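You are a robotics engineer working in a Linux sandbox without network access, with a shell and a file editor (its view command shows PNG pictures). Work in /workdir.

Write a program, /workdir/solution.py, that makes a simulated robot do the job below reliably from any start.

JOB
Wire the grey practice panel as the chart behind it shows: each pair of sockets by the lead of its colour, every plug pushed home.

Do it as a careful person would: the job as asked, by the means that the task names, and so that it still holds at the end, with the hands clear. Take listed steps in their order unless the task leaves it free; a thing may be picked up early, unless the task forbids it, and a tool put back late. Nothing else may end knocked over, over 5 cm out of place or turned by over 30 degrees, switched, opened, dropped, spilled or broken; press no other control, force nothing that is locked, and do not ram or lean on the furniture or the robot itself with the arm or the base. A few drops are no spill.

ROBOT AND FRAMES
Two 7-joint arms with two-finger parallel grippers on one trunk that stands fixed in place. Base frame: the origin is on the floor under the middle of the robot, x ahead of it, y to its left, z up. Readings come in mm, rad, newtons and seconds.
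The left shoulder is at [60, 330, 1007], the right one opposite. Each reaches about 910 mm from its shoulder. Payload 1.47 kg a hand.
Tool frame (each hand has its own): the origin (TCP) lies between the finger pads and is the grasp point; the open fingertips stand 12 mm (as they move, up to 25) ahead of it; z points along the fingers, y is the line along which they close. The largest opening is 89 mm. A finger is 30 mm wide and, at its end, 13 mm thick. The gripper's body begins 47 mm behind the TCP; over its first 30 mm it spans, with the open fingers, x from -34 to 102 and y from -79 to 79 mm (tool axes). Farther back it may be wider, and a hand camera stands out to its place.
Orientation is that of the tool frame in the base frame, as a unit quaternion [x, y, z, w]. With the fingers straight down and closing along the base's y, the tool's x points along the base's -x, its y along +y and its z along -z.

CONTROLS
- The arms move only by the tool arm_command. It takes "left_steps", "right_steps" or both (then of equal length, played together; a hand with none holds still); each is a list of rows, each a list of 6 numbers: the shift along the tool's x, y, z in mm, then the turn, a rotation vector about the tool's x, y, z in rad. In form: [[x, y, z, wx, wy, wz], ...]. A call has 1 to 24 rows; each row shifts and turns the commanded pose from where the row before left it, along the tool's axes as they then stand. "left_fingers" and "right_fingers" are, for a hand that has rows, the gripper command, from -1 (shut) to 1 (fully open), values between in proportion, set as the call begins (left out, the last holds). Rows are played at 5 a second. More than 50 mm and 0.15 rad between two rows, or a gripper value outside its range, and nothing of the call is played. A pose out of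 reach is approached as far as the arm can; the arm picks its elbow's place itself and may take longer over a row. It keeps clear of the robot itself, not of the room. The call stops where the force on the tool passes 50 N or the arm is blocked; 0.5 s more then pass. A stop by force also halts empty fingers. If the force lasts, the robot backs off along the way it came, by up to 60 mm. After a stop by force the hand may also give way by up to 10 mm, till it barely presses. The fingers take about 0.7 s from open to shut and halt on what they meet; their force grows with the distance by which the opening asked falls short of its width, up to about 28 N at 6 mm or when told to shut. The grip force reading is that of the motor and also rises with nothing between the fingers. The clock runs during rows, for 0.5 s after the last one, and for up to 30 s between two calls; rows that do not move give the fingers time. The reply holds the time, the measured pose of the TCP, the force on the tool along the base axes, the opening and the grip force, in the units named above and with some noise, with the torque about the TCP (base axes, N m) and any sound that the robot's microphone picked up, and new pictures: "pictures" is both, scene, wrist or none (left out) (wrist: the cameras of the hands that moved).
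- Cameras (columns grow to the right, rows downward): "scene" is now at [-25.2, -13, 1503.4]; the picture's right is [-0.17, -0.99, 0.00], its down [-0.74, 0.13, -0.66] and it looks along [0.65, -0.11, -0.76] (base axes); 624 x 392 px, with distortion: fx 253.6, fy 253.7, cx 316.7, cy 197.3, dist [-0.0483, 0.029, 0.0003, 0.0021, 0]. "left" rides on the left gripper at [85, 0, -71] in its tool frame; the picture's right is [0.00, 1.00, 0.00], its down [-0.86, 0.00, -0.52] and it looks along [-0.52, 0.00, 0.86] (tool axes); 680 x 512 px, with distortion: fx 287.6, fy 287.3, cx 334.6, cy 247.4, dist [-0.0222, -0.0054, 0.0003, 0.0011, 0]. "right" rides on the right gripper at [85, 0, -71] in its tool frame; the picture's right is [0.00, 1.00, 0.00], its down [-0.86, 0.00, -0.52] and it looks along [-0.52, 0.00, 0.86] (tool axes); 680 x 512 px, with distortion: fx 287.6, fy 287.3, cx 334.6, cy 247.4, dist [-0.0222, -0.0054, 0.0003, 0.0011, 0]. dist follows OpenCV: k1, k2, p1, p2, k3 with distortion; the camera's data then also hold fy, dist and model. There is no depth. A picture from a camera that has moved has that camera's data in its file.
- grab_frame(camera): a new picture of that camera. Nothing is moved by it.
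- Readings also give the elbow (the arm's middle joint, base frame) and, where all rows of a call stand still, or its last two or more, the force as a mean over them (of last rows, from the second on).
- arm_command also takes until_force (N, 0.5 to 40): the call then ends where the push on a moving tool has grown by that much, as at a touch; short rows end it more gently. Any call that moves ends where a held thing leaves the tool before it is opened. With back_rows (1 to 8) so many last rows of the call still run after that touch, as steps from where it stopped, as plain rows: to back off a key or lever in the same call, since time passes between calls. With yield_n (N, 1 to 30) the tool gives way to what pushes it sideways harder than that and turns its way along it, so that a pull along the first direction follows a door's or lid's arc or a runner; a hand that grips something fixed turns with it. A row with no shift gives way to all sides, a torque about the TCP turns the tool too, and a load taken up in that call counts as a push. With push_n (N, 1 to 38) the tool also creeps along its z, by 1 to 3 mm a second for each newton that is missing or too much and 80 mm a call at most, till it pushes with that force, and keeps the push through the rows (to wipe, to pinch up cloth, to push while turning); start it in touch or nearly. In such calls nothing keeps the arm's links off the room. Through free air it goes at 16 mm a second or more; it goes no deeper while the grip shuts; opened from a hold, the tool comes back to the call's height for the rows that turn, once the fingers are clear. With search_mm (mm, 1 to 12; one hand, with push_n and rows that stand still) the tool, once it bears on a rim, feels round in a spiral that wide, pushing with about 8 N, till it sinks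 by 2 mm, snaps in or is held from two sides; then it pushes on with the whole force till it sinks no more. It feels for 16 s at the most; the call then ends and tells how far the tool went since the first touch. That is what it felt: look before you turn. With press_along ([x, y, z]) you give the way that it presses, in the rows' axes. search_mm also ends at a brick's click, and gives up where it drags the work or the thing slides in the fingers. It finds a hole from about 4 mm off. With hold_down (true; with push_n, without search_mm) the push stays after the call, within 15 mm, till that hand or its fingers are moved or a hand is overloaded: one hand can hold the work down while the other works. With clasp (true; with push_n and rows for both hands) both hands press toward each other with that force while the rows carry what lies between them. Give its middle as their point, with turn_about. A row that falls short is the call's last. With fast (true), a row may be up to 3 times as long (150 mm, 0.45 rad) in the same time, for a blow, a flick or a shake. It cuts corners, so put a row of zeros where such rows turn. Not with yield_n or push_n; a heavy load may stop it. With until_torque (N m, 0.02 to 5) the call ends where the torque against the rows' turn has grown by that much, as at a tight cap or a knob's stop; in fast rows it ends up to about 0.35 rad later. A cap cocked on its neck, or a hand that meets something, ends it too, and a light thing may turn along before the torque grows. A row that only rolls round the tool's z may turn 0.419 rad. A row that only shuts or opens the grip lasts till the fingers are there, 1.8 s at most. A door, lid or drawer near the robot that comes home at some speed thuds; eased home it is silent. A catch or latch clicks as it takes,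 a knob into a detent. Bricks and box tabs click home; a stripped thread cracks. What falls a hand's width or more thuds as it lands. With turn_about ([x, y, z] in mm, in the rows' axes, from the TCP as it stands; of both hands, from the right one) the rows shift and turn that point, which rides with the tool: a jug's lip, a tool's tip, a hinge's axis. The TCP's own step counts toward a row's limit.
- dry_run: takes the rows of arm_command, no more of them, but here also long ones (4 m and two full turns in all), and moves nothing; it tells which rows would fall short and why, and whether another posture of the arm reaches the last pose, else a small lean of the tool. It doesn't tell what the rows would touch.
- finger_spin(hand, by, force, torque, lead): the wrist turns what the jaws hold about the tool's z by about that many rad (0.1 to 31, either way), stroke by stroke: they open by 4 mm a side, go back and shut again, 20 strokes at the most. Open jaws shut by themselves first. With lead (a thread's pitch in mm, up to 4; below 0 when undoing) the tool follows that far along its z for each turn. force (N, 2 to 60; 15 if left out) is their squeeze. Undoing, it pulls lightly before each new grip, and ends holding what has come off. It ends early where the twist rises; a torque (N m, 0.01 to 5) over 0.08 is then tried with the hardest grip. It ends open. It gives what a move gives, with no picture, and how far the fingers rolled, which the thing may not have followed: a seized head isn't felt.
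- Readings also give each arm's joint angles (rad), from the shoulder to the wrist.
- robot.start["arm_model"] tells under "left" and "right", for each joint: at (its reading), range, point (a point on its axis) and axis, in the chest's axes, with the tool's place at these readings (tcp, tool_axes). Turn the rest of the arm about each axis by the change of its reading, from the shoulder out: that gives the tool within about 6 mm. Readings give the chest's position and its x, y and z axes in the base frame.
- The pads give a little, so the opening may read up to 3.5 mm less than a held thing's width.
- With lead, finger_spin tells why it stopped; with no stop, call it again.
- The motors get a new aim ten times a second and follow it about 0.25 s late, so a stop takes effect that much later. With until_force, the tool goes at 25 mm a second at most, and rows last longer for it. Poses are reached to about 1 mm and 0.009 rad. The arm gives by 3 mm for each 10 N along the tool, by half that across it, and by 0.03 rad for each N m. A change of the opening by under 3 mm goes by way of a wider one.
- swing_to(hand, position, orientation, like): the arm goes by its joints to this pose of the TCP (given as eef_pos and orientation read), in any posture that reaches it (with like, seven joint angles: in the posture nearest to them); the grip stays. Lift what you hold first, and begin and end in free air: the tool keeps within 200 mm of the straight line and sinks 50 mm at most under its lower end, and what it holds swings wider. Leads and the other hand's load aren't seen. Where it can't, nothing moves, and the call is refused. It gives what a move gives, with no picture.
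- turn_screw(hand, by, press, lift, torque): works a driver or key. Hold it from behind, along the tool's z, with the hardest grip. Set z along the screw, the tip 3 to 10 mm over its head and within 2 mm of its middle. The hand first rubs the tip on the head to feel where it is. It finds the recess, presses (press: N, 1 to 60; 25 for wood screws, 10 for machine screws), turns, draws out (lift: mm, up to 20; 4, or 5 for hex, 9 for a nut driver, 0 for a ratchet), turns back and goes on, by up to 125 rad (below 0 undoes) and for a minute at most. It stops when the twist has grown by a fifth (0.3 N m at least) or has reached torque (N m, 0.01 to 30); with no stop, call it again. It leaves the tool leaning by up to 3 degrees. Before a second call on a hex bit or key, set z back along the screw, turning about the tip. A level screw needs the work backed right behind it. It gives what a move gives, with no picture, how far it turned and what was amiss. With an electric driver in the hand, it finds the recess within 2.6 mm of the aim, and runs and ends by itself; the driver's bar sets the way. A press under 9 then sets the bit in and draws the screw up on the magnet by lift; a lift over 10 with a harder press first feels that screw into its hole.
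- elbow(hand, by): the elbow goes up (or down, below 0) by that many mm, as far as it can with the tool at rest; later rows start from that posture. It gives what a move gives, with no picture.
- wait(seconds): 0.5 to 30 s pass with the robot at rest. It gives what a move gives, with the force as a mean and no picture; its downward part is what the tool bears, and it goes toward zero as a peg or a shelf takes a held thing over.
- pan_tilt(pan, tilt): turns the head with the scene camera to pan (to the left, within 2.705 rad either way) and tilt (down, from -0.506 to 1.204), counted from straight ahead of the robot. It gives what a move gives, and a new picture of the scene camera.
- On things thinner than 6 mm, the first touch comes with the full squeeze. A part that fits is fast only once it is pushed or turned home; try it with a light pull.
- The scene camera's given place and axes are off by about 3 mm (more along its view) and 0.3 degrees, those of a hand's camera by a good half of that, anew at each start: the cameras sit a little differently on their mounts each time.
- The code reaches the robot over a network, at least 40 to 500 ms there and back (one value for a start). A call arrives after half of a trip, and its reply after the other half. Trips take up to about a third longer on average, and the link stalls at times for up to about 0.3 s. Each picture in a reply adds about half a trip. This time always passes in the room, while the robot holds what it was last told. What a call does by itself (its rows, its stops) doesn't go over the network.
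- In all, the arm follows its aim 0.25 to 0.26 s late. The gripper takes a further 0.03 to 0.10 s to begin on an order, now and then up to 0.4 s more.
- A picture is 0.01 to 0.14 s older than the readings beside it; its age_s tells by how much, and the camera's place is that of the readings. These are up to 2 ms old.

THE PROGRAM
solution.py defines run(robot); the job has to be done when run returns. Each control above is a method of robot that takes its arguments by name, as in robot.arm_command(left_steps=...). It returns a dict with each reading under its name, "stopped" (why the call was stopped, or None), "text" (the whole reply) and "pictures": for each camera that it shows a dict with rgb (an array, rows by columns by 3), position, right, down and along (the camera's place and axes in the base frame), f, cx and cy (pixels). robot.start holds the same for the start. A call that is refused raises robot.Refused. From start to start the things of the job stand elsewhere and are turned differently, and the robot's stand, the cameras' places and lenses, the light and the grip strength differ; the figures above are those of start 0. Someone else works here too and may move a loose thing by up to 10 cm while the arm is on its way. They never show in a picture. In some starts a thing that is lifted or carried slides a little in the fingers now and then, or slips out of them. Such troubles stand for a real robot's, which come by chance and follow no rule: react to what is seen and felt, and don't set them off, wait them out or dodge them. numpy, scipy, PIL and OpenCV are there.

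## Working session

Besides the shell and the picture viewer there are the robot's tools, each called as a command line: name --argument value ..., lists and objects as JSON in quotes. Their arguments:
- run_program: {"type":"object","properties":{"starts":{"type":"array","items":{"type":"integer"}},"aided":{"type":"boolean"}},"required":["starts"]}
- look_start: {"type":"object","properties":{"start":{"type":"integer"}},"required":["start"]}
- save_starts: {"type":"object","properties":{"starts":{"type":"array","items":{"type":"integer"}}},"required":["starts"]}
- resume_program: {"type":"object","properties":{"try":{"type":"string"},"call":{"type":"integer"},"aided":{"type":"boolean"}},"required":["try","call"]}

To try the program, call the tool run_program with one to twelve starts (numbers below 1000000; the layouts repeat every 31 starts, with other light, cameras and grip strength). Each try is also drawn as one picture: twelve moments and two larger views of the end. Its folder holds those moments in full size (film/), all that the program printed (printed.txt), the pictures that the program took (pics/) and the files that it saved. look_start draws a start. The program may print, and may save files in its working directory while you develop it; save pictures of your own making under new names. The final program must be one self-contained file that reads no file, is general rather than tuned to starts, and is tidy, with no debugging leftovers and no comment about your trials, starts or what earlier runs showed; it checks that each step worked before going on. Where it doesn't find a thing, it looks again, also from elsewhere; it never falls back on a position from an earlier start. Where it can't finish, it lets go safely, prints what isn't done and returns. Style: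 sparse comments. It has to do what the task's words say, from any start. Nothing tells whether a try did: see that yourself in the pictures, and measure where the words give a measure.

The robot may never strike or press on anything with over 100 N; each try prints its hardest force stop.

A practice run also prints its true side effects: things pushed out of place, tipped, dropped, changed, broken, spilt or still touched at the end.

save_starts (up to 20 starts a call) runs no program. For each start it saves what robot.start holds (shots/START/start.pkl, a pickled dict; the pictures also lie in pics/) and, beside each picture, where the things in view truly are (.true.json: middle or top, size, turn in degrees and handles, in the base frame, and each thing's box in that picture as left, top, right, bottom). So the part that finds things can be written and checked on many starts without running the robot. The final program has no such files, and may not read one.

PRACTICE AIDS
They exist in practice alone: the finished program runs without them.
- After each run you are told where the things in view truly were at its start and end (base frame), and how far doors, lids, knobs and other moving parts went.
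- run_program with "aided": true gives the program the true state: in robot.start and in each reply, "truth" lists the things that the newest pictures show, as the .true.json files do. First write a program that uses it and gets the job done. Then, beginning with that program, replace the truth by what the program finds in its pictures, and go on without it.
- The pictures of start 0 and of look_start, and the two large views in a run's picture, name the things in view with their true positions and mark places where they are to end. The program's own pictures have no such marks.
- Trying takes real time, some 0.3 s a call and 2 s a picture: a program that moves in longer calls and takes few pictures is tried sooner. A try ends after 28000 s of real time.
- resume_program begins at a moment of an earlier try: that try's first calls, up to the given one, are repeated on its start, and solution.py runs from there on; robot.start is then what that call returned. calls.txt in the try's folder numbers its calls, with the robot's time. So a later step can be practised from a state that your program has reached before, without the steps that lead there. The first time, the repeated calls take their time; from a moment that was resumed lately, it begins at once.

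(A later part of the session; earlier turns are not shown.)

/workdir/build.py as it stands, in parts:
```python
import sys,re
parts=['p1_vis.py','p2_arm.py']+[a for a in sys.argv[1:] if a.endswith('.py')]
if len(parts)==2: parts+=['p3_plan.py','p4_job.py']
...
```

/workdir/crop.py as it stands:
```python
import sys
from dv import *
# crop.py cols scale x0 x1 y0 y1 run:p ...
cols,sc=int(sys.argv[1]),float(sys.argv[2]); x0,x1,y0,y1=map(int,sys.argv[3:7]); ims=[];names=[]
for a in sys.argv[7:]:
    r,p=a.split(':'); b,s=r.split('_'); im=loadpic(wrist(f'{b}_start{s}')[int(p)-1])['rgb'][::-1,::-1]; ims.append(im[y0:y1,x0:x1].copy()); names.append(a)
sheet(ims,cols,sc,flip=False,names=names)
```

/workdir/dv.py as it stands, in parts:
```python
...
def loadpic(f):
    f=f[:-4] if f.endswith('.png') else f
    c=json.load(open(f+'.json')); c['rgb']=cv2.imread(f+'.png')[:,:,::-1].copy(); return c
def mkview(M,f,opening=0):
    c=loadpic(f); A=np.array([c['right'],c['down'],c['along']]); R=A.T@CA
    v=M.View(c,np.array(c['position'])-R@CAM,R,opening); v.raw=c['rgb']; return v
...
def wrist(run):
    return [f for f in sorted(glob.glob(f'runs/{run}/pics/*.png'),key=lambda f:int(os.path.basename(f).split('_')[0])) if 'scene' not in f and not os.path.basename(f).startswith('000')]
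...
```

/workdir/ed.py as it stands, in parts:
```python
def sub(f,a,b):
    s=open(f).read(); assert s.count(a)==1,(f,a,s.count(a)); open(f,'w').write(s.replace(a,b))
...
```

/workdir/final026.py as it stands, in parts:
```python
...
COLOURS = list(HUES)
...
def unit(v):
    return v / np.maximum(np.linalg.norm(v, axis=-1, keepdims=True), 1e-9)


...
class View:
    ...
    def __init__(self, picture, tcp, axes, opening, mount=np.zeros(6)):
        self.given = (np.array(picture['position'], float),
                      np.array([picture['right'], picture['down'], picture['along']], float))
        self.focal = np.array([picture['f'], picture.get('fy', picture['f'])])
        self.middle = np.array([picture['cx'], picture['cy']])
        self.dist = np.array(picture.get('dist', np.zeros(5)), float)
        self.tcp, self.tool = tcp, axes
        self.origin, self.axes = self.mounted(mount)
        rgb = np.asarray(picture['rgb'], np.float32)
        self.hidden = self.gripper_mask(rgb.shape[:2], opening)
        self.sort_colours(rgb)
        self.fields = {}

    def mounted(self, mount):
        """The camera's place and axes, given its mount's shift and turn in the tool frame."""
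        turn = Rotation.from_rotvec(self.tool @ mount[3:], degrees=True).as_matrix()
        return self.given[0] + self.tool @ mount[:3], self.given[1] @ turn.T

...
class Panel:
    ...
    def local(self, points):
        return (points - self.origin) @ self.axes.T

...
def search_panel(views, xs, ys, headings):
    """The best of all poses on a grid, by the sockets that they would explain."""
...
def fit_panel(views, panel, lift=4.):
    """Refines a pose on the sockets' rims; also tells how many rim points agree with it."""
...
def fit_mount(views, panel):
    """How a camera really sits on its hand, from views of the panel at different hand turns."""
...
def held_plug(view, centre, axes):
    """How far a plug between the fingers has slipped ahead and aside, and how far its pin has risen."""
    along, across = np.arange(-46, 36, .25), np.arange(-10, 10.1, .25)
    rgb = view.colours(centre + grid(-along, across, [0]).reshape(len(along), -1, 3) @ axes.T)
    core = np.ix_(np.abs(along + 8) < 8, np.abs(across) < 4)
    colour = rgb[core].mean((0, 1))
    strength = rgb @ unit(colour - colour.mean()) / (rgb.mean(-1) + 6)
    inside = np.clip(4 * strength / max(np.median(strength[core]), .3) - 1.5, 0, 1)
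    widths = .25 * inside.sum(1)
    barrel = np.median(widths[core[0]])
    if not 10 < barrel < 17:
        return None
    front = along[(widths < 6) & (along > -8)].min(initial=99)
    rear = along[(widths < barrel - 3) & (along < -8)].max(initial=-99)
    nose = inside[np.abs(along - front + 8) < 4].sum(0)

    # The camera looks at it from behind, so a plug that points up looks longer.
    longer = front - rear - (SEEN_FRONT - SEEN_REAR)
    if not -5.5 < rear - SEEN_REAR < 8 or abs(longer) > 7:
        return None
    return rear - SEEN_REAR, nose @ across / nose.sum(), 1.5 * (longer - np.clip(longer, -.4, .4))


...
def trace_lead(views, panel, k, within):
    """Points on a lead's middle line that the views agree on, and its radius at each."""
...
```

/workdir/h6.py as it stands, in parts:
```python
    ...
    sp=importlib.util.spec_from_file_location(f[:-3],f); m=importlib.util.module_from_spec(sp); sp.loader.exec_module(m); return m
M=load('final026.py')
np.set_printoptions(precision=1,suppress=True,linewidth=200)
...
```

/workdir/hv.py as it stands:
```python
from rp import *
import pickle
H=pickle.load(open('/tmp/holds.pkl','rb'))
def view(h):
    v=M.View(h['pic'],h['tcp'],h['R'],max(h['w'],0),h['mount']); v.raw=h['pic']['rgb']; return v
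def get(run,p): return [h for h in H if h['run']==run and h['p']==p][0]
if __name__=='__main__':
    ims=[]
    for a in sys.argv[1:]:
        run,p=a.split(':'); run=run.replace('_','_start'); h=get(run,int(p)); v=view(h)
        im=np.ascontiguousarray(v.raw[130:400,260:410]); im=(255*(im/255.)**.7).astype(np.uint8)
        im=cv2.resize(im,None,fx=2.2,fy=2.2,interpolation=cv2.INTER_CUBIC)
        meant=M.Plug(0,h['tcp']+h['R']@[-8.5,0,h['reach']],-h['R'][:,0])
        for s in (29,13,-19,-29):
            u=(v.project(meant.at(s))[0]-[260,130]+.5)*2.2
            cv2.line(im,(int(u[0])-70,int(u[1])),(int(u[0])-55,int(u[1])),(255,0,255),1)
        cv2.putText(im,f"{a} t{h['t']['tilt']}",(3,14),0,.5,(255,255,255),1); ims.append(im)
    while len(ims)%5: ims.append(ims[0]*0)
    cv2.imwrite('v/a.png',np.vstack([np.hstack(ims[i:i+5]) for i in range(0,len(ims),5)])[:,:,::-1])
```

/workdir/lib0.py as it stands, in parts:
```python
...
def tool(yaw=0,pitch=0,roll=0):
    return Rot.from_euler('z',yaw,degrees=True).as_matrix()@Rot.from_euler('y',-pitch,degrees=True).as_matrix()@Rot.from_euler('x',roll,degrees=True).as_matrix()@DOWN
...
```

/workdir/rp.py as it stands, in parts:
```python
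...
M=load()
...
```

View /workdir/v/a.png

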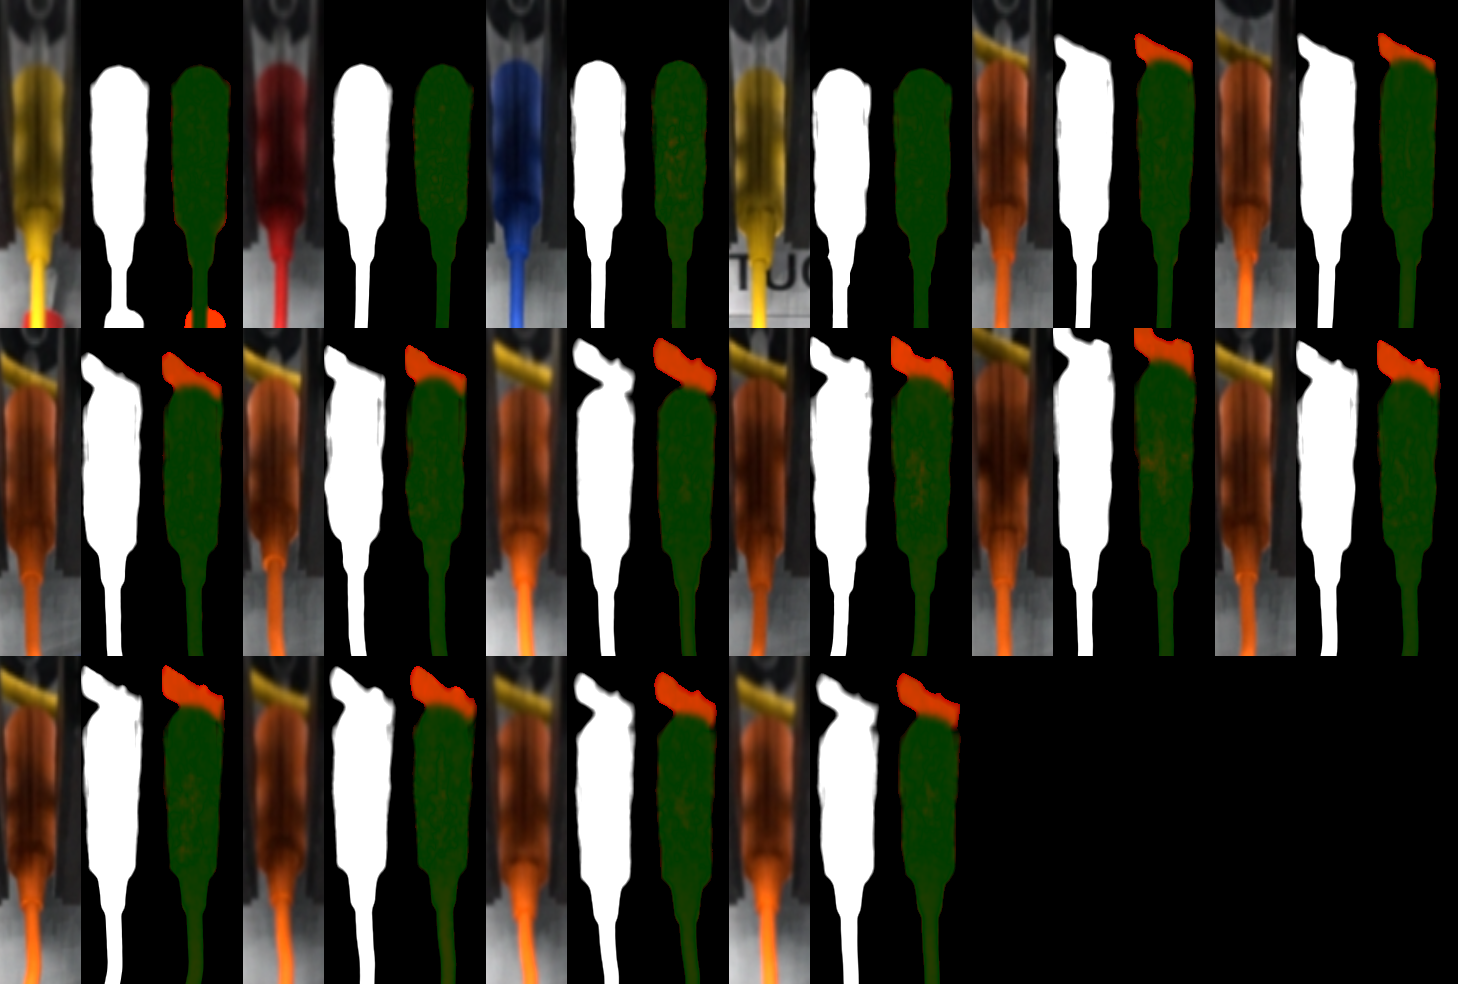

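```bash
cd /workdir && python3 crop.py 3 0.66 0 680 0 512 026_101:13 026_101:14 026_101:18 026_101:19 026_101:21 026_101:22 026_101:23 026_101:24 026_101:27; python3 - <<'E'
from dv import *
fs=wrist('026_start101')
for p in (14,19,23,24):
    c=loadpic(fs[p-1]); print(p,np.round(c['right'],2))
E
sed -n 35,140p runs/026_start101/calls.txt | awk '{printf "%s %s %s | ", $1,$2,substr($4,1,5)}'
```

```text
14 [0.16 0.99 0.  ]
19 [-0.99  0.14  0.  ]
23 [-0.25  0.97  0.  ]
24 [ 0.01  1.   -0.  ]
35 73.2 arm_c | 36 74.2 arm_c | 37 76.1 arm_c | 38 77.7 arm_c | 39 78.8 arm_c | 40 83.2 arm_c | 41 84.2 arm_c | 42 88.9 arm_c | 43 98.6 arm_c | 44 99.8 arm_c | 45 108.8 arm_c | 46 111.0 arm_c | 47 121.2 arm_c | 48 125.9 arm_c | 49 129.8 arm_c | 50 130.9 arm_c | 51 131.9 arm_c | 52 132.2 grab_ | 53 133.5 arm_c | 54 137.4 arm_c | 55 139.0 arm_c | 56 145.5 arm_c | 57 147.1 arm_c | 58 149.7 arm_c | 59 150.0 grab_ | 60 152.7 arm_c | 61 153.0 grab_ | 62 155.7 arm_c | 63 156.0 grab_ | 64 161.4 arm_c | 65 163.8 swing | 66 164.1 dry_r | 67 164.4 dry_r | 68 166.6 arm_c | 69 168.4 arm_c | 70 168.8 grab_ | 71 175.4 arm_c | 72 176.4 arm_c | 73 178.3 arm_c | 74 179.9 arm_c | 75 181.0 arm_c | 76 185.4 arm_c | 77 196.4 arm_c | 78 200.8 arm_c | 79 202.4 arm_c | 80 209.7 arm_c | 81 211.7 arm_c | 82 213.7 arm_c | 83 214.0 grab_ | 84 216.9 arm_c | 85 217.2 grab_ | 86 219.9 arm_c | 87 220.2 grab_ | 88 225.1 arm_c | 89 228.1 swing | 90 228.4 dry_r | 91 231.6 arm_c | 92 233.4 arm_c | 93 233.8 grab_ | 94 240.0 arm_c | 95 241.1 arm_c | 96 242.9 arm_c | 97 244.6 arm_c | 98 245.6 arm_c | 99 250.0 arm_c | 100 251.0 arm_c | 101 260.8 arm_c | 102 262.8 arm_c | 103 263.8 arm_c | 104 264.9 arm_c | 105 265.2 grab_ | 106 266.6 arm_c | 107 270.7 arm_c | 108 272.3 arm_c | 109 276.0 arm_c | 110 277.6 arm_c | 111 280.4 arm_c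 | 112 280.7 grab_ | 113 283.4 arm_c | 114 283.8 grab_ | 115 286.7 arm_c | 116 287.1 grab_ | 117 293.2 arm_c | 118 296.5 swing | 119 296.9 dry_r | 120 300.6 arm_c | 121 303.2 arm_c | 122 303.5 grab_ | 123 310.3 arm_c | 124 311.4 arm_c | 125 313.2 arm_c | 126 314.8 arm_c | 127 315.9 arm_c | 128 317.5 arm_c | 129 321.9 arm_c | 130 325.6 arm_c | 131 335.2 arm_c | 132 336.5 arm_c | 133 342.3 arm_c | 134 344.4 arm_c | 135 355.4 arm_c | 136 360.1 arm_c | 137 363.9 arm_c | 138 364.9 arm_c | 139 365.9 arm_c | 140 367.0 arm_c | 
```

View /workdir/v/a.png

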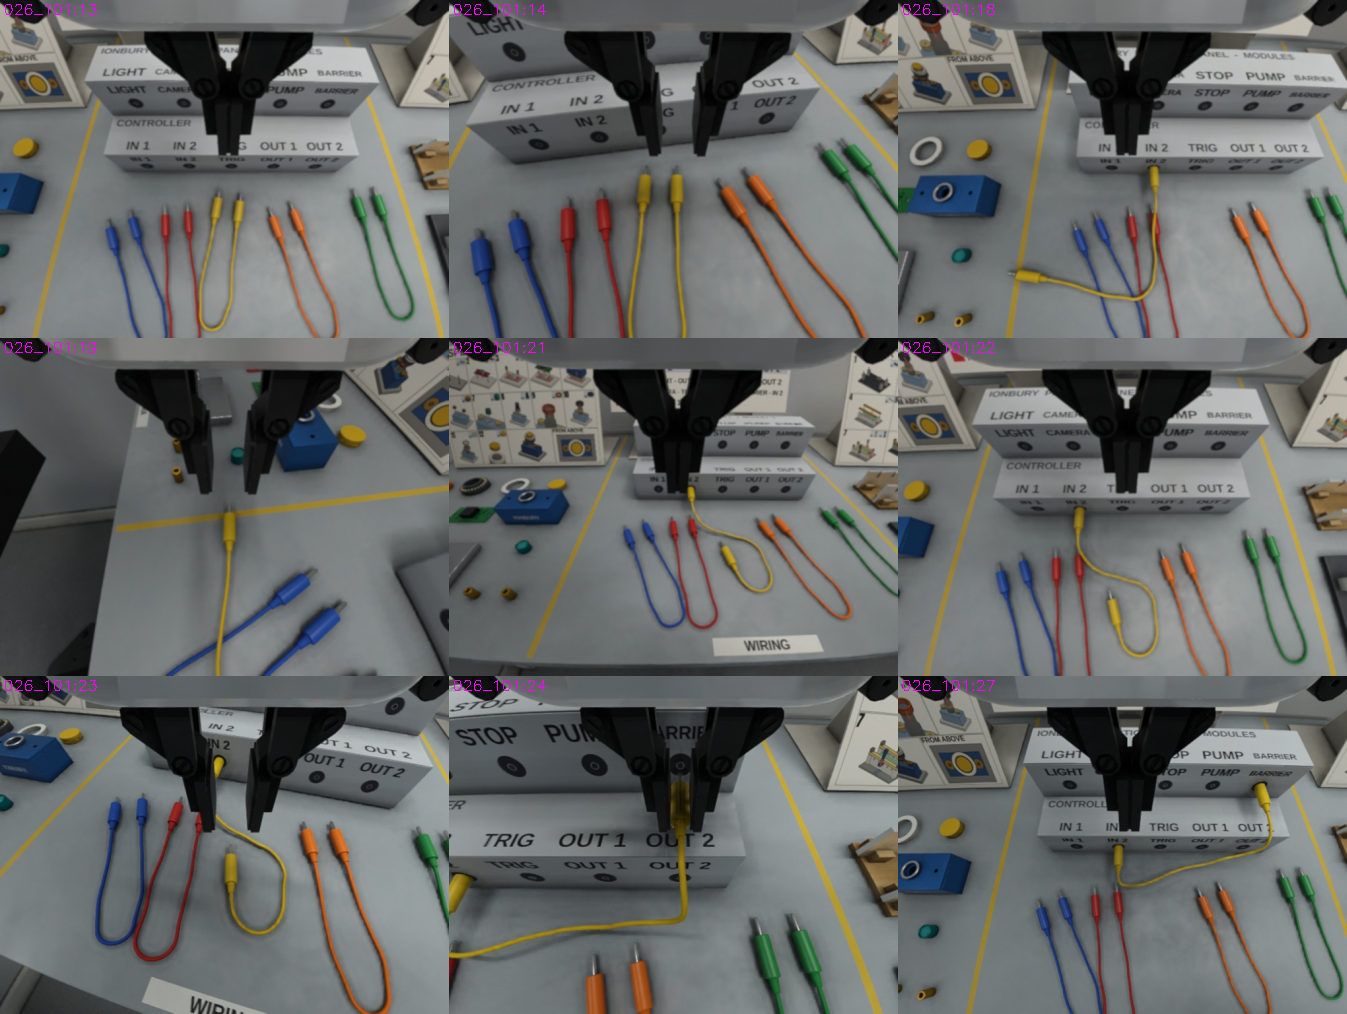

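```bash
cd /workdir && mkdir -p old026 && cp p1_vis.py p2_arm.py p3_plan.py p4_job.py old026/ && cat ed.py && python3 - <<'E'
from ed import sub
sub('p1_vis.py','''    colour = rgb[core].mean((0, 1))
    strength = rgb @ unit(colour - colour.mean()) / (rgb.mean(-1) + 6)
    inside = np.clip(4 * strength / max(np.median(strength[core]), .3) - 1.5, 0, 1)
    widths''','''    tint = rgb - rgb.mean(-1, keepdims=True)
    own = unit(tint[core].mean((0, 1)))
    strength = tint @ own / (rgb.mean(-1) + 6)
    off_hue = np.degrees(np.arccos(np.clip(unit(tint) @ own, -1, 1)))
    inside = np.clip(4 * strength / max(np.median(strength[core]), .3) - 1.5, 0, 1) * np.clip((15 - off_hue) / 6, 0, 1)
    widths''')
E
time python3 holds.py /tmp/holds.pkl 021 022 023 024 025 && cat > h7.py <<'E'
from hv import *
import importlib.util
sp=importlib.util.spec_from_file_location('O','final026.py'); O=importlib.util.module_from_spec(sp); sp.loader.exec_module(O)
np.set_printoptions(precision=1,suppress=True,linewidth=200)
E=[];F=[]
for h in H:
    v=view(h); R=h['R']; c=h['tcp']+R@[-8.5,0,h['reach']]
    q=(R.T@(np.array(h['t']['centre'])-c))*[-1,1,-1]; rise=q[2]+29*np.sin(np.radians(h['t']['tilt']-90))
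    o=O.held_plug(v,c,R); n=M.held_plug(v,c,R); t=np.array([q[0],q[1],rise])
    if o is None or n is None or np.abs(np.subtract(o,n)).max()>.7 or abs(n[2]-rise)>2.5:
        print(h['run'],h['p'],M.COLOURS[h['k']],h['sock'],'true',t,'old',o and np.array(o),'new',n and np.array(n),'short',h['short'])
    if o and n: E.append(o-t); F.append(n-t)
np.set_printoptions(precision=2)
print(len(E),np.mean(E,0),np.std(E,0),np.mean(F,0),np.std(F,0))
E
time python3 h7.py
```

```text
def sub(f,a,b):
    s=open(f).read(); assert s.count(a)==1,(f,a,s.count(a)); open(f,'w').write(s.replace(a,b))
def between(f,a,b,new):
    s=open(f).read(); assert s.count(a)==1,(f,a,s.count(a)); i=s.index(a); j=s.index(b,i); open(f,'w').write(s[:i]+new+s[j:])Traceback (most recent call last):
  File "/workdir/holds.py", line 18, in <module>
    pic=loadpic(r.pics[p-1])
                ~~~~~~^^^^^
IndexError: list index out of range

real	0m0.660s
user	0m0.773s
sys	0m0.082s
python3.13: can't open file '/workdir/h7.py': [Errno 2] No such file or directory

real	0m0.024s
user	0m0.016s
sys	0m0.008s
```

```bash
cd /workdir && for r in 019 020 021 022 023 024 025 026; do echo $r $(ls -d runs/${r}_* | wc -l) $(ls runs/${r}_*/pics/*.png 2>/dev/null | wc -l); done; df -h . | tail -1
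cat > h7.py <<'E'
from hv import *
import importlib.util
sp=importlib.util.spec_from_file_location('O','final026.py'); O=importlib.util.module_from_spec(sp); sp.loader.exec_module(O)
np.set_printoptions(precision=1,suppress=True,linewidth=200)
E=[];F=[]
for h in H:
    v=view(h); R=h['R']; c=h['tcp']+R@[-8.5,0,h['reach']]
    q=(R.T@(np.array(h['t']['centre'])-c))*[-1,1,-1]; rise=q[2]+29*np.sin(np.radians(h['t']['tilt']-90))
    o=O.held_plug(v,c,R); n=M.held_plug(v,c,R); t=np.array([q[0],q[1],rise])
    if o is None or n is None or np.abs(np.subtract(o,n)).max()>.7 or abs(n[2]-rise)>2.5:
        print(h['run'],h['p'],M.COLOURS[h['k']],h['sock'],'true',t,'old',o and np.array(o),'new',n and np.array(n),'short',h['short'])
    if o and n: E.append(o-t); F.append(n-t)
np.set_printoptions(precision=2)
print(len(E),np.mean(E,0),np.std(E,0),np.mean(F,0),np.std(F,0))
E
time python3 holds.py /tmp/holds.pkl 023 024 025 && time python3 h7.py
```

```text
019 12 0
020 12 0
021 6 0
022 1 0
023 12 0
024 12 0
025 12 994
026 12 1213
/dev/vda        252G  3.2G   79G   4% /Traceback (most recent call last):
  File "/workdir/holds.py", line 18, in <module>
    pic=loadpic(r.pics[p-1])
                ~~~~~~^^^^^
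IndexError: list index out of range

real	0m0.764s
user	0m0.861s
sys	0m0.101s
```

```bash
cd /workdir && time python3 holds.py /tmp/holds.pkl 025 && time python3 h7.py; cat > h8.py <<'E'
from dv import *
import importlib.util,sys
def load(f):
    sp=importlib.util.spec_from_file_location('O',f); m=importlib.util.module_from_spec(sp); sp.loader.exec_module(m); return m
O=load('final026.py')
from rp import M
np.set_printoptions(precision=1,suppress=True,linewidth=200)
n=0
for s in range(100,112):
  fs=wrist(f'026_start{s}')
  for p,f in enumerate(fs,1):
    j=json.load(open(f[:-4]+'.json')); z=j['position'][2]
    if not (850<z<880 or 915<z<945 and abs(j['right'][0])<.5): continue
    v=mkview(M,f,12.5); c=v.tcp+v.tool@[-8.5,0,19.5]
    o=O.held_plug(v,c,v.tool); w=M.held_plug(v,c,v.tool)
    if o is None and w is None:
        if z<880: print(s,p,'both None')
        continue
    n+=1
    if o is None or w is None or np.abs(np.subtract(o,w)).max()>.7: print(s,p,round(z),o and np.array(o),w and np.array(w))
print(n)
E
time python3 h8.py
```

```text
140
025_start79 53 blue (0, 4) true [ 0.7 -0.   1.1] old [-1.1 -0.3  2.1] new None short 1.55
025_start81 51 blue (0, 4) true [1.  0.1 0.5] old [0.6 0.6 0.6] new [-0.4  0.6  2.1] short 0.76
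025_start87 45 green (0, 2) true [ 0.8  0.4 -0.1] old [ 0.4  1.3 -0.1] new [ 4.1  1.3 -5.7] short -0.02
025_start88 60 yellow (0, 1) true [-0.9  0.1  0.4] old [-1.9 -1.2  2.1] new [-0.6 -1.2  0.2] short 1.59
025_start91 41 orange (0, 3) true [ 0.3 -0.2 -0.1] old [-1.4  0.3  2.8] new [-1.4  0.3  2.8] short 2.79
025_start91 42 orange (0, 3) true [-0.3  0.  -0.9] old [-1.4  0.6  2.1] new [-1.4  0.6  2.1] short 1.4
139 [-0.59  0.27 -0.01] [0.82 0.82 0.78] [-0.55  0.27 -0.07] [0.89 0.82 0.91]
101 39 862 [ 0.1 -1.8  6.6] [ 0.1 -2.   0.2]
101 40 868 [ 0.1 -1.8  6.2] [ 0.1 -2.1  0.6]
101 41 869 [ 0.1 -1.8  6.2] [ 0.1 -2.1  0.6]
101 42 869 [ 0.1 -1.7  6.2] [ 0.1 -2.   0.6]
101 43 871 [-0.1 -1.7  6.2] [-0.1 -2.   0.6]
101 44 866 [ 0.1 -1.8  5.8] [ 0.1 -2.   0.6]
101 66 861 [ 1.9 -1.7  6.6] [ 1.9 -2.3 -0.1]
101 67 868 [ 1.6 -1.7  5.5] [ 1.6 -2.   0. ]
101 68 868 [ 1.9 -1.8  4.7] [ 1.9 -2.1  0. ]
101 69 868 [ 1.9 -1.7  5.1] [ 1.9 -2.2 -0.1]
101 70 871 [ 1.6 -1.4  6.2] [ 1.6 -2.   0. ]
101 71 866 [ 1.4 -1.4  8.1] [ 1.4 -2.   0.2]
101 76 861 [ 4.6 -1.6  4.7] [ 4.6 -2.1 -1.6]
101 77 868 [ 4.6 -1.8  2.5] [ 4.6 -2.1 -1.2]
101 78 860 [ 4.4 -1.5  5.5] [ 4.4 -2.2 -1.2]
101 79 869 [ 4.4 -1.6  5.1] [ 4.4 -2.1 -0.5]
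101 80 868 [ 4.9 -1.6  4.3] [ 4.9 -2.  -1.2]
101 81 864 [ 4.6 -1.6  3.6] [ 4.6 -1.9 -0.8]
101 86 860 None [ 0.4 -0.4  0.2]
101 94 863 None [ 0.6 -2.2  3.6]
101 99 861 None [ 1.4 -2.2  8.5]
101 104 861 None [ 1.6 -2.2  1. ]
101 109 861 None [ 1.9 -2.2  1.3]
101 114 860 None [ 2.6 -0.4  0.6]
101 119 860 None [-0.4 -0.5  1.7]
101 124 860 None [ 0.9 -0.5  0. ]
101 129 859 None [ 1.6 -0.5 -0.1]
101 134 862 None [-2.1 -0.6  1.3]
101 139 857 None [ 1.9 -0.6  2.5]
101 144 860 None [ 0.4 -0.5  2.1]
101 149 860 [-0.4  0.3  7.3] [-0.4 -0.3  0.2]
101 150 854 [-0.6  0.2  8.1] [-0.6 -0.3  1. ]
101 151 854 [-0.6  0.3  9.6] [-0.6 -0.3  1.3]
101 152 853 None [-0.6 -0.4  0.2]
101 158 858 [-1.6 -0.4  9.6] [-1.6 -0.6  3.2]
101 159 859 [-1.4 -0.5  8.8] [-1.4 -0.7  2.8]
101 160 859 [-3.1 -0.4  8.5] [-3.1 -0.6  2.1]
101 174 859 [-0.9 -0.5  7.3] [-0.9 -0.6  2.5]
101 175 860 [-1.6 -0.5  6.2] [-1.6 -0.6  1.3]
101 176 860 [-2.1 -0.6  7. ] [-2.1 -0.7  2.1]
101 190 860 [-0.6 -0.5  7.7] [-0.6 -0.6  1.7]
101 191 860 [-0.4 -0.4  7.3] [-0.4 -0.5  1.7]
101 192 861 [-2.6 -0.5  7.3] [-2.6 -0.6  1.3]
101 206 860 [-1.1 -0.5  7. ] [-1.1 -0.5  1.7]
101 207 860 [-1.1 -0.5  6.6] [-1.1 -0.6  2.1]
101 208 861 [-2.9 -0.6  4. ] [-2.9 -0.6  0.2]
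101 225 858 None [ 1.6 -0.5  2.8]
101 231 860 [-0.9 -0.5  8.1] [-0.9 -0.6  2.8]
101 232 860 [-0.6 -0.5  8.1] [-0.6 -0.5  2.8]
101 233 860 [-2.4 -0.4  9.2] [-2.4 -0.5  4. ]
101 251 860 None [ 1.6 -0.4 -0.1]
101 253 861 [ 1.4 -0.5  6.2] [ 1.4 -0.4 -0.1]
101 254 861 [ 0.1 -0.5  7. ] [ 0.1 -0.5  0. ]
101 255 862 [-0.9 -0.5  8.8] [-0.9 -0.6  2.1]
101 269 859 [ 1.6 -0.6  7.7] [ 1.6 -0.7  1.3]
101 270 860 [-0.4 -0.4  6.6] [-0.4 -0.5  0.6]
101 271 859 [-0.9 -0.5  8.5] [-0.9 -0.6  2.8]
101 284 859 [ 0.6 -0.5  1.3] [ 0.6 -0.5  0.6]
101 286 860 [ 0.6 -0.4  7. ] [ 0.6 -0.4  0.6]
101 287 860 [ 0.1 -0.3  8.8] [ 0.1 -0.5  1.7]
101 288 860 None [-0.1 -0.5  2.5]
101 302 859 [-0.1 -0.5  6.6] [-0.1 -0.5  0.6]
101 303 860 [-1.4 -0.4  6.6] [-1.4 -0.5  0.2]
101 304 860 [-2.9 -0.4  8.5] [-2.9 -0.5  1.7]
101 312 both None
101 318 861 [-1.4 -0.4  4.7] [-1.4 -0.4  0.2]
101 319 862 [-3.1 -0.5  5.1] [-3.1 -0.6  0. ]
101 320 863 [-5.1 -0.5  4.3] [-5.1 -0.5 -0.1]
101 335 860 [-0.1 -0.6  8.1] [-0.1 -0.6  2.5]
101 336 860 [-0.4 -0.6  8.1] [-0.4 -0.6  2.8]
101 337 859 None [-0.4 -0.5  4.7]
101 355 860 [ 0.9 -0.7  7.7] [ 0.9 -0.7  1.7]
101 356 859 [ 0.6 -0.7  9.6] [ 0.6 -0.6  3.2]
101 357 858 None [-0.6 -0.7  4. ]
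101 381 860 [ 0.1 -0.8  5.8] [ 0.1 -0.6  0.2]
101 382 862 [-1.9 -1.2  5.5] [-1.9 -0.7  0. ]
101 383 861 [-4.4 -1.   7.3] [-4.4 -0.7  0.6]
101 398 857 [ 0.1 -0.9  9.6] [ 0.1 -0.7  5.5]
101 399 857 None [ 0.4 -0.6  4.7]
101 400 859 [-0.9 -0.5  8.8] [-0.9 -0.6  3.6]
103 46 860 [-3.1 -0.4  0. ] None
110 80 861 [-1.6  0.6 -0.1] [-1.1  0.5 -0.8]
111 50 860 [ 0.6 -1.5 -1.6] [ 3.1 -1.5 -5.3]
276
real	0m3.806s
user	0m3.264s
sys	0m0.569s

real	0m19.771s
user	0m19.988s
sys	0m0.725s

real	1m37.780s
user	1m18.427s
sys	0m2.605s
```

```bash
cd /workdir && python3 crop.py 8 1.35 285 410 80 280 025_79:53 025_81:51 025_87:45 025_88:60 025_91:41 026_103:46 026_110:80 026_111:50 026_101:149 026_101:150 026_101:151 026_101:152 026_101:158 026_101:159 026_101:160 026_101:174 026_101:175 026_101:176 026_101:251 026_101:252 026_101:253 026_101:254 026_101:255 026_101:284 026_101:285 026_101:286 026_101:287 026_101:288 026_101:318 026_101:319 026_101:320 026_101:383
```

```text
(no output)
```

View /workdir/v/a.png

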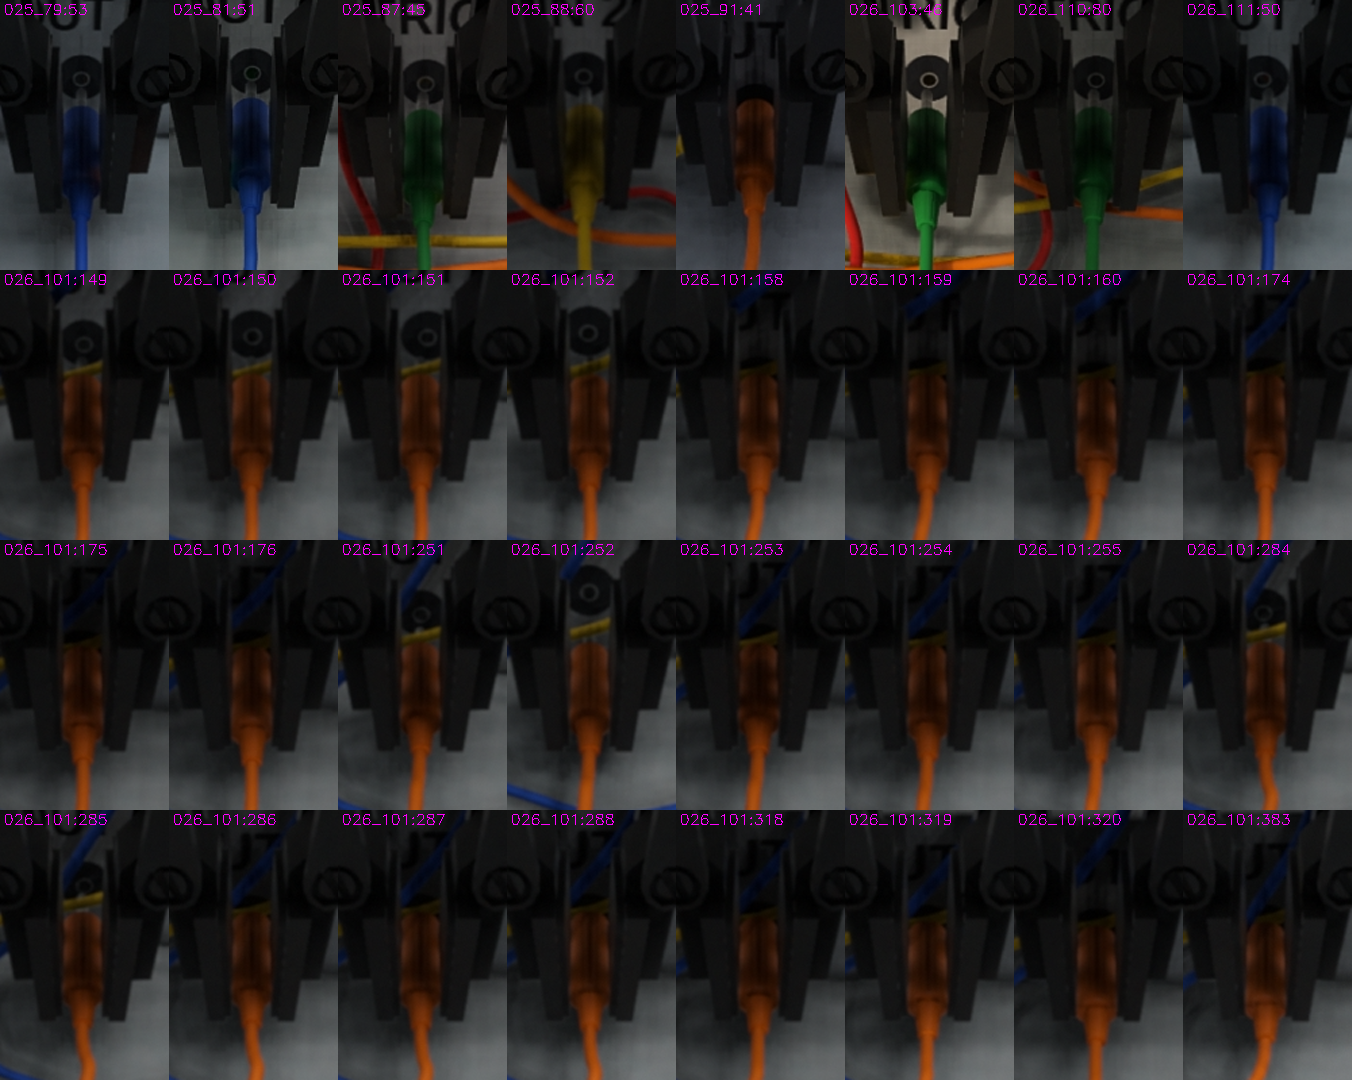

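```bash
cd /workdir && python3 - <<'E'
from ed import sub
sub('p1_vis.py','''    off_hue = np.degrees(np.arccos(np.clip(unit(tint) @ own, -1, 1)))
    inside = np.clip(4 * strength / max(np.median(strength[core]), .3) - 1.5, 0, 1) * np.clip((15 - off_hue) / 6, 0, 1)
    widths''','''    inside = np.clip(4 * strength / max(np.median(strength[core]), .3) - 1.5, 0, 1)

    # A cable of a like colour may cross before it.
    off_hue = np.degrees(np.arccos(np.clip(unit(tint) @ own, -1, 1)))
    inside *= np.clip((15 - off_hue) / 6, along[:, None] < 12, 1)
    widths''')
E
python3 h7.py; python3 h8.py | grep -v '^101'; grep -n "class Plug" -A50 p1_vis.py; cat x_test.py; cat t25.py
```

```text
025_start91 41 orange (0, 3) true [ 0.3 -0.2 -0.1] old [-1.4  0.3  2.8] new [-1.4  0.3  2.8] short 2.79
025_start91 42 orange (0, 3) true [-0.3  0.  -0.9] old [-1.4  0.6  2.1] new [-1.4  0.6  2.1] short 1.4
140 [-0.59  0.26 -0.01] [0.82 0.81 0.78] [-0.59  0.26 -0.01] [0.82 0.82 0.78]
276
431:class Plug:
432-    def __init__(self, colour, centre, axis, score=0.):
433-        self.colour, self.centre, self.axis, self.score = colour, centre, axis, score
434-        self.heading = float(heading_of(axis))
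435-        self.tilt = float(np.degrees(np.arcsin(axis[2])))
436-
437-    def merit(self):
438-        return self.score - .004 * abs(self.tilt)
439-
440-    def at(self, along):
441-        return self.centre + np.multiply.outer(along, self.axis)
442-
443-    def distance(self, points, back=TAIL):
444-        along = np.clip((points - self.centre) @ self.axis, back, FRONT)
445-        return np.linalg.norm(points - self.at(along), axis=-1)
446-
447-    def refitted(self, views, hold=(.05,) * 5):
448-        """The pose that best fits the views; hold weighs moves ahead, aside and up, then turn and tilt."""
449-        left = direction(self.heading + 90)
450-        frame = np.array([self.axis, left, np.cross(self.axis, left)])
451-
452-        def pose(p):
453-            return self.centre + p[..., :3] @ frame, unit(self.axis + p[..., 3:] @ frame[1:] / 20)
454-
455-        def misfit(p):
456-            parts = [np.multiply(*outline_misfit(view, self.colour, *pose(p))) for view in views]
457-            return np.concatenate(parts, -1)
458-
459-        p, stiffness = np.zeros(5), np.diag(np.square(hold))
460-        for _ in range(15):
461-            here, *near = misfit(p + np.r_[np.zeros((1, 5)), .3 * np.eye(5), -.3 * np.eye(5)])
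462-            slopes = np.clip((np.array(near[:5]) - near[5:]) / .6, -2.5, 2.5)
463-            weighted = slopes / (1 + (here / .9) ** 2)
464-            step = np.linalg.solve(weighted @ slopes.T + stiffness + .2 * np.eye(5),
465-                                   weighted @ here + stiffness @ p)
466-            p = p - np.clip(step, -2, 2)
467-            if np.abs(step).max() < .03:
468-                break
469-        centre, axis = pose(p)
470-        return Plug(self.colour, centre, axis, float(outline_score(views, self.colour, centre, axis)))
471-
472-    def shows_in(self, view):
473-        near = self.refitted([view], (.3, .3, 2, 1, 2))
474-        return outline_score([view], self.colour, near.centre, near.axis, slack=5) > .3
475-
476-
477-def held_plug(view, centre, axes):
478-    """How far a plug between the fingers has slipped ahead and aside, and how far its pin has risen."""
479-    along, across = np.arange(-46, 36, .25), np.arange(-10, 10.1, .25)
480-    rgb = view.colours(centre + grid(-along, across, [0]).reshape(len(along), -1, 3) @ axes.T)
481-    core = np.ix_(np.abs(along + 8) < 8, np.abs(across) < 4)


_moves=Job.by_each_hand
def _beh(self,cost,grip,socket,direct):
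    ms=_moves(self,cost,grip,socket,direct)
    ends=self.wiring[grip.colour]
    for m in ms:
        turn=abs(m.hand.yaw_for(grip.pose.point,grip.pose.yaw)-self.panel.heading)
        if turn>200 and grip.plug is not None and direct and any(e in self.scene.seated for e in ends) and COLOURS[grip.colour] in ('yellow','orange'): m.cost-=2.6
    return ms
Job.by_each_hand=_beh
_open=Job.open_ends
def _oe(self):
    if {(0,1),(0,2),(0,3)}<=self.snapped: self.unchecked=set(); return []
    return _open(self)
Job.open_ends=_oe
import sys,glob,pickle,re,numpy as np
exec(open('p1_vis.py').read())
out=[]
for b in sys.argv[1:]:
  for d in sorted(glob.glob(f'runs/{b}_start*')):
    calls,keep=pickle.load(open(d+'/log.pkl','rb'))
    notes=open(d+'/notes.txt').read().split('\n')
    scenes=[k for k in keep if k[0]=='scene']
    for i,l in enumerate(notes):
        m=re.match(r'\[(\d+) t\d+ p(\d+)\] MOVE (\w+) \((\d), (\d)\) \w+ direct',l)
        if not m: continue
        n=int(m.group(1)); row,col=int(m.group(4)),int(m.group(5)); k=COLOURS.index(m.group(3))
        sc=[s for s in scenes if s[1]<=n][-1][3]; panel=Panel(*sc['panel'])
        pushes=[]
        for l2 in notes[i+1:]:
            if 'SURVEY' in l2: break
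            mm=re.search(r'  push (-?[\d.]+)',l2)
            if mm: pushes.append(float(mm.group(1)))
        for c,pts in sc['leads'].items():
            if c==k or not len(pts): continue
            q=(pts-panel.socket((row,col)))@panel.axes.T
            q=q[(np.abs(q[:,1])<9)&(q[:,0]>-48)&(q[:,0]<2)&(q[:,2]>-20)&(q[:,2]<45)&(row==0)]
            if len(q)>=2: out.append((np.median(q[:,0]),np.median(q[:,2]),len(q),d[5:],m.group(2),m.group(3),row,col,COLOURS[c],pushes))
for o in sorted(out,reverse=True): print('%.1f %.1f n%d'%o[:3],*o[3:])
```

```bash
cd /workdir && python3 t25.py 020 021 022 023 024 025 | head -50; cat > h9.py <<'E'
from rp import *
np.set_printoptions(precision=1,suppress=True,linewidth=200)
fs=wrist('026_start101')
vs=[mkview(M,fs[p-1],0) for p in (2,3,4,5)]
sc,panel=M.search_panel([mkview(M,fs[0],0)],np.arange(440,780,2.5),np.arange(-300,300,2.5),np.arange(-30,31.))
panel=M.fit_panel([mkview(M,fs[0],0)],panel,lift=.3)[0]
mount,panel,mis=M.fit_mount(vs,panel); print(mount,mis)
vs=[mkview(M,fs[p-1],0) for p in (35,36,37)]
for v in vs: v.origin,v.axes=v.mounted(mount)
pts,_=M.trace_lead(vs,panel,2,lambda p:panel.local(p)[...,2]<150)
q=panel.local(pts)
for y in range(70,-140,-11): 
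    s=q[np.abs(q[:,1]-y)<3]
    if len(s): print(y,np.median(s,0),len(s))
E
python3 h9.py
```

```text
-3.2 11.8 n34 021_start40 33 orange 0 3 yellow [-0.69]
-5.1 16.4 n29 021_start61 37 orange 0 3 yellow [-0.13]
-5.7 37.3 n28 021_start65 47 green 0 2 yellow [0.85]
-8.8 32.3 n23 021_start34 43 green 0 2 yellow [2.72, 2.16]
-14.7 40.2 n14 021_start65 47 green 0 2 orange [0.85]
-16.5 39.3 n8 025_start83 67 green 0 2 red [0.38]
-18.0 39.7 n56 024_start74 55 orange 0 3 blue [0.45]
-18.2 36.8 n35 024_start66 57 blue 0 4 yellow [2.39]
-18.4 40.2 n20 020_start40 61 blue 0 4 yellow [-0.17]
-19.2 38.5 n7 021_start34 43 green 0 2 orange [2.72, 2.16]
-20.5 27.5 n64 021_start60 124 green 0 2 red [0.48]
-20.7 33.0 n24 025_start80 68 green 0 2 red [16.33, 16.49, 0.63]
-21.2 4.7 n18 023_start61 62 green 0 2 yellow [0.51]
-21.5 41.4 n18 025_start88 68 green 0 2 red [-0.09]
-22.0 23.8 n70 023_start61 62 green 0 2 red [0.51]
-22.7 14.6 n29 023_start61 44 orange 0 3 yellow [-0.92]
-22.9 14.6 n30 020_start61 37 orange 0 3 yellow [3.33, 4.23, 2.53]
-24.7 35.5 n37 024_start74 66 green 0 2 red [-0.81]
-25.1 5.2 n20 023_start61 62 green 0 2 orange [0.51]
-25.2 41.6 n12 023_start34 51 green 0 2 red [0.49]
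-27.8 -2.5 n34 020_start61 70 green 0 2 yellow [3.2, 3.39, 3.31]
-28.6 12.2 n27 025_start92 42 orange 0 3 yellow [0.81]
-28.8 34.9 n50 023_start58 57 green 0 2 red []
-29.2 -4.2 n26 024_start66 37 orange 0 3 yellow [-0.03]
-29.5 26.2 n25 020_start58 44 green 0 2 red [0.28]
-29.9 38.5 n29 021_start60 43 orange 0 3 yellow [0.2]
-30.2 23.0 n82 023_start60 77 green 0 2 red [-0.52]
-30.4 40.3 n33 025_start91 38 orange 0 3 yellow [2.7, 2.79, 1.4]
-30.6 34.2 n70 023_start58 64 green 0 2 red [-0.52]
-30.6 29.0 n35 024_start73 53 green 0 2 red [-0.35]
-31.1 39.5 n39 023_start60 37 orange 0 3 yellow [2.65, 2.72, 0.95]
-31.3 29.6 n75 021_start47 64 green 0 2 red [2.94, 1.74]
-31.3 36.8 n32 023_start55 53 green 0 2 red [-0.66]
-31.4 25.8 n52 023_start47 53 green 0 2 red [0.54]
-31.4 26.7 n68 025_start91 75 green 0 2 red [-0.53]
-31.7 25.8 n71 023_start63 57 green 0 2 red [-0.72]
-32.0 33.8 n57 025_start96 48 green 0 2 red [0.74]
-32.2 25.1 n49 025_start87 43 green 0 2 red [-0.02]
-32.4 25.6 n40 020_start56 43 green 0 2 red [5.74, 1.23]
-32.6 27.1 n69 020_start53 70 green 0 2 red [0.19]
-32.9 36.0 n36 024_start75 43 green 0 2 red [0.29]
-33.1 30.9 n43 025_start79 61 green 0 2 red [5.27, 0.96]
-33.2 37.8 n50 024_start67 60 green 0 2 red [5.55, 0.15]
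-33.3 39.8 n42 021_start34 43 green 0 2 red [2.72, 2.16]
-33.6 34.4 n55 023_start32 58 green 0 2 red [13.41, -0.65]
-33.7 32.2 n31 024_start69 63 green 0 2 red [15.8, 16.66, 0.92]
-33.7 32.1 n57 023_start59 57 green 0 2 red [0.74]
-34.1 29.2 n56 020_start59 57 green 0 2 red [4.44, 1.8]
-34.2 34.9 n33 021_start47 60 green 0 2 red []
-34.6 14.5 n45 023_start60 59 orange 0 3 yellow [5.14, 0.21]
[ 0.1  1.6  1.5 -0.2 -0.1 -0.2] 0.15936932675170823
59 [-58.4  60.6  30.6] 14
48 [-62.7  48.2  31.8] 7
37 [-61.7  36.2  31.5] 6
26 [-59.   26.8  31.4] 8
15 [-53.4  16.   30.3] 2
4 [-50.4   4.6  31.8] 8
-7 [-45.5  -6.2  30.5] 6
-18 [-40.1 -19.2  30.1] 8
-29 [-36.5 -29.9  28.9] 11
-40 [-33.5 -39.7  27.5] 8
-51 [-30.6 -51.3  26.3] 4
-62 [-29.2 -61.7  27.8] 10
-73 [-27.1 -73.7  30.4] 8
-84 [-25.2 -82.7  36.7] 10
-95 [-23.2 -94.9  44.1] 12
-106 [ -22.3 -104.9   49.4] 7
-117 [ -20.6 -118.5   56. ] 12
-128 [ -20.4 -128.1   73.4] 17
-139 [  -5.6 -140.    69.6] 5
```

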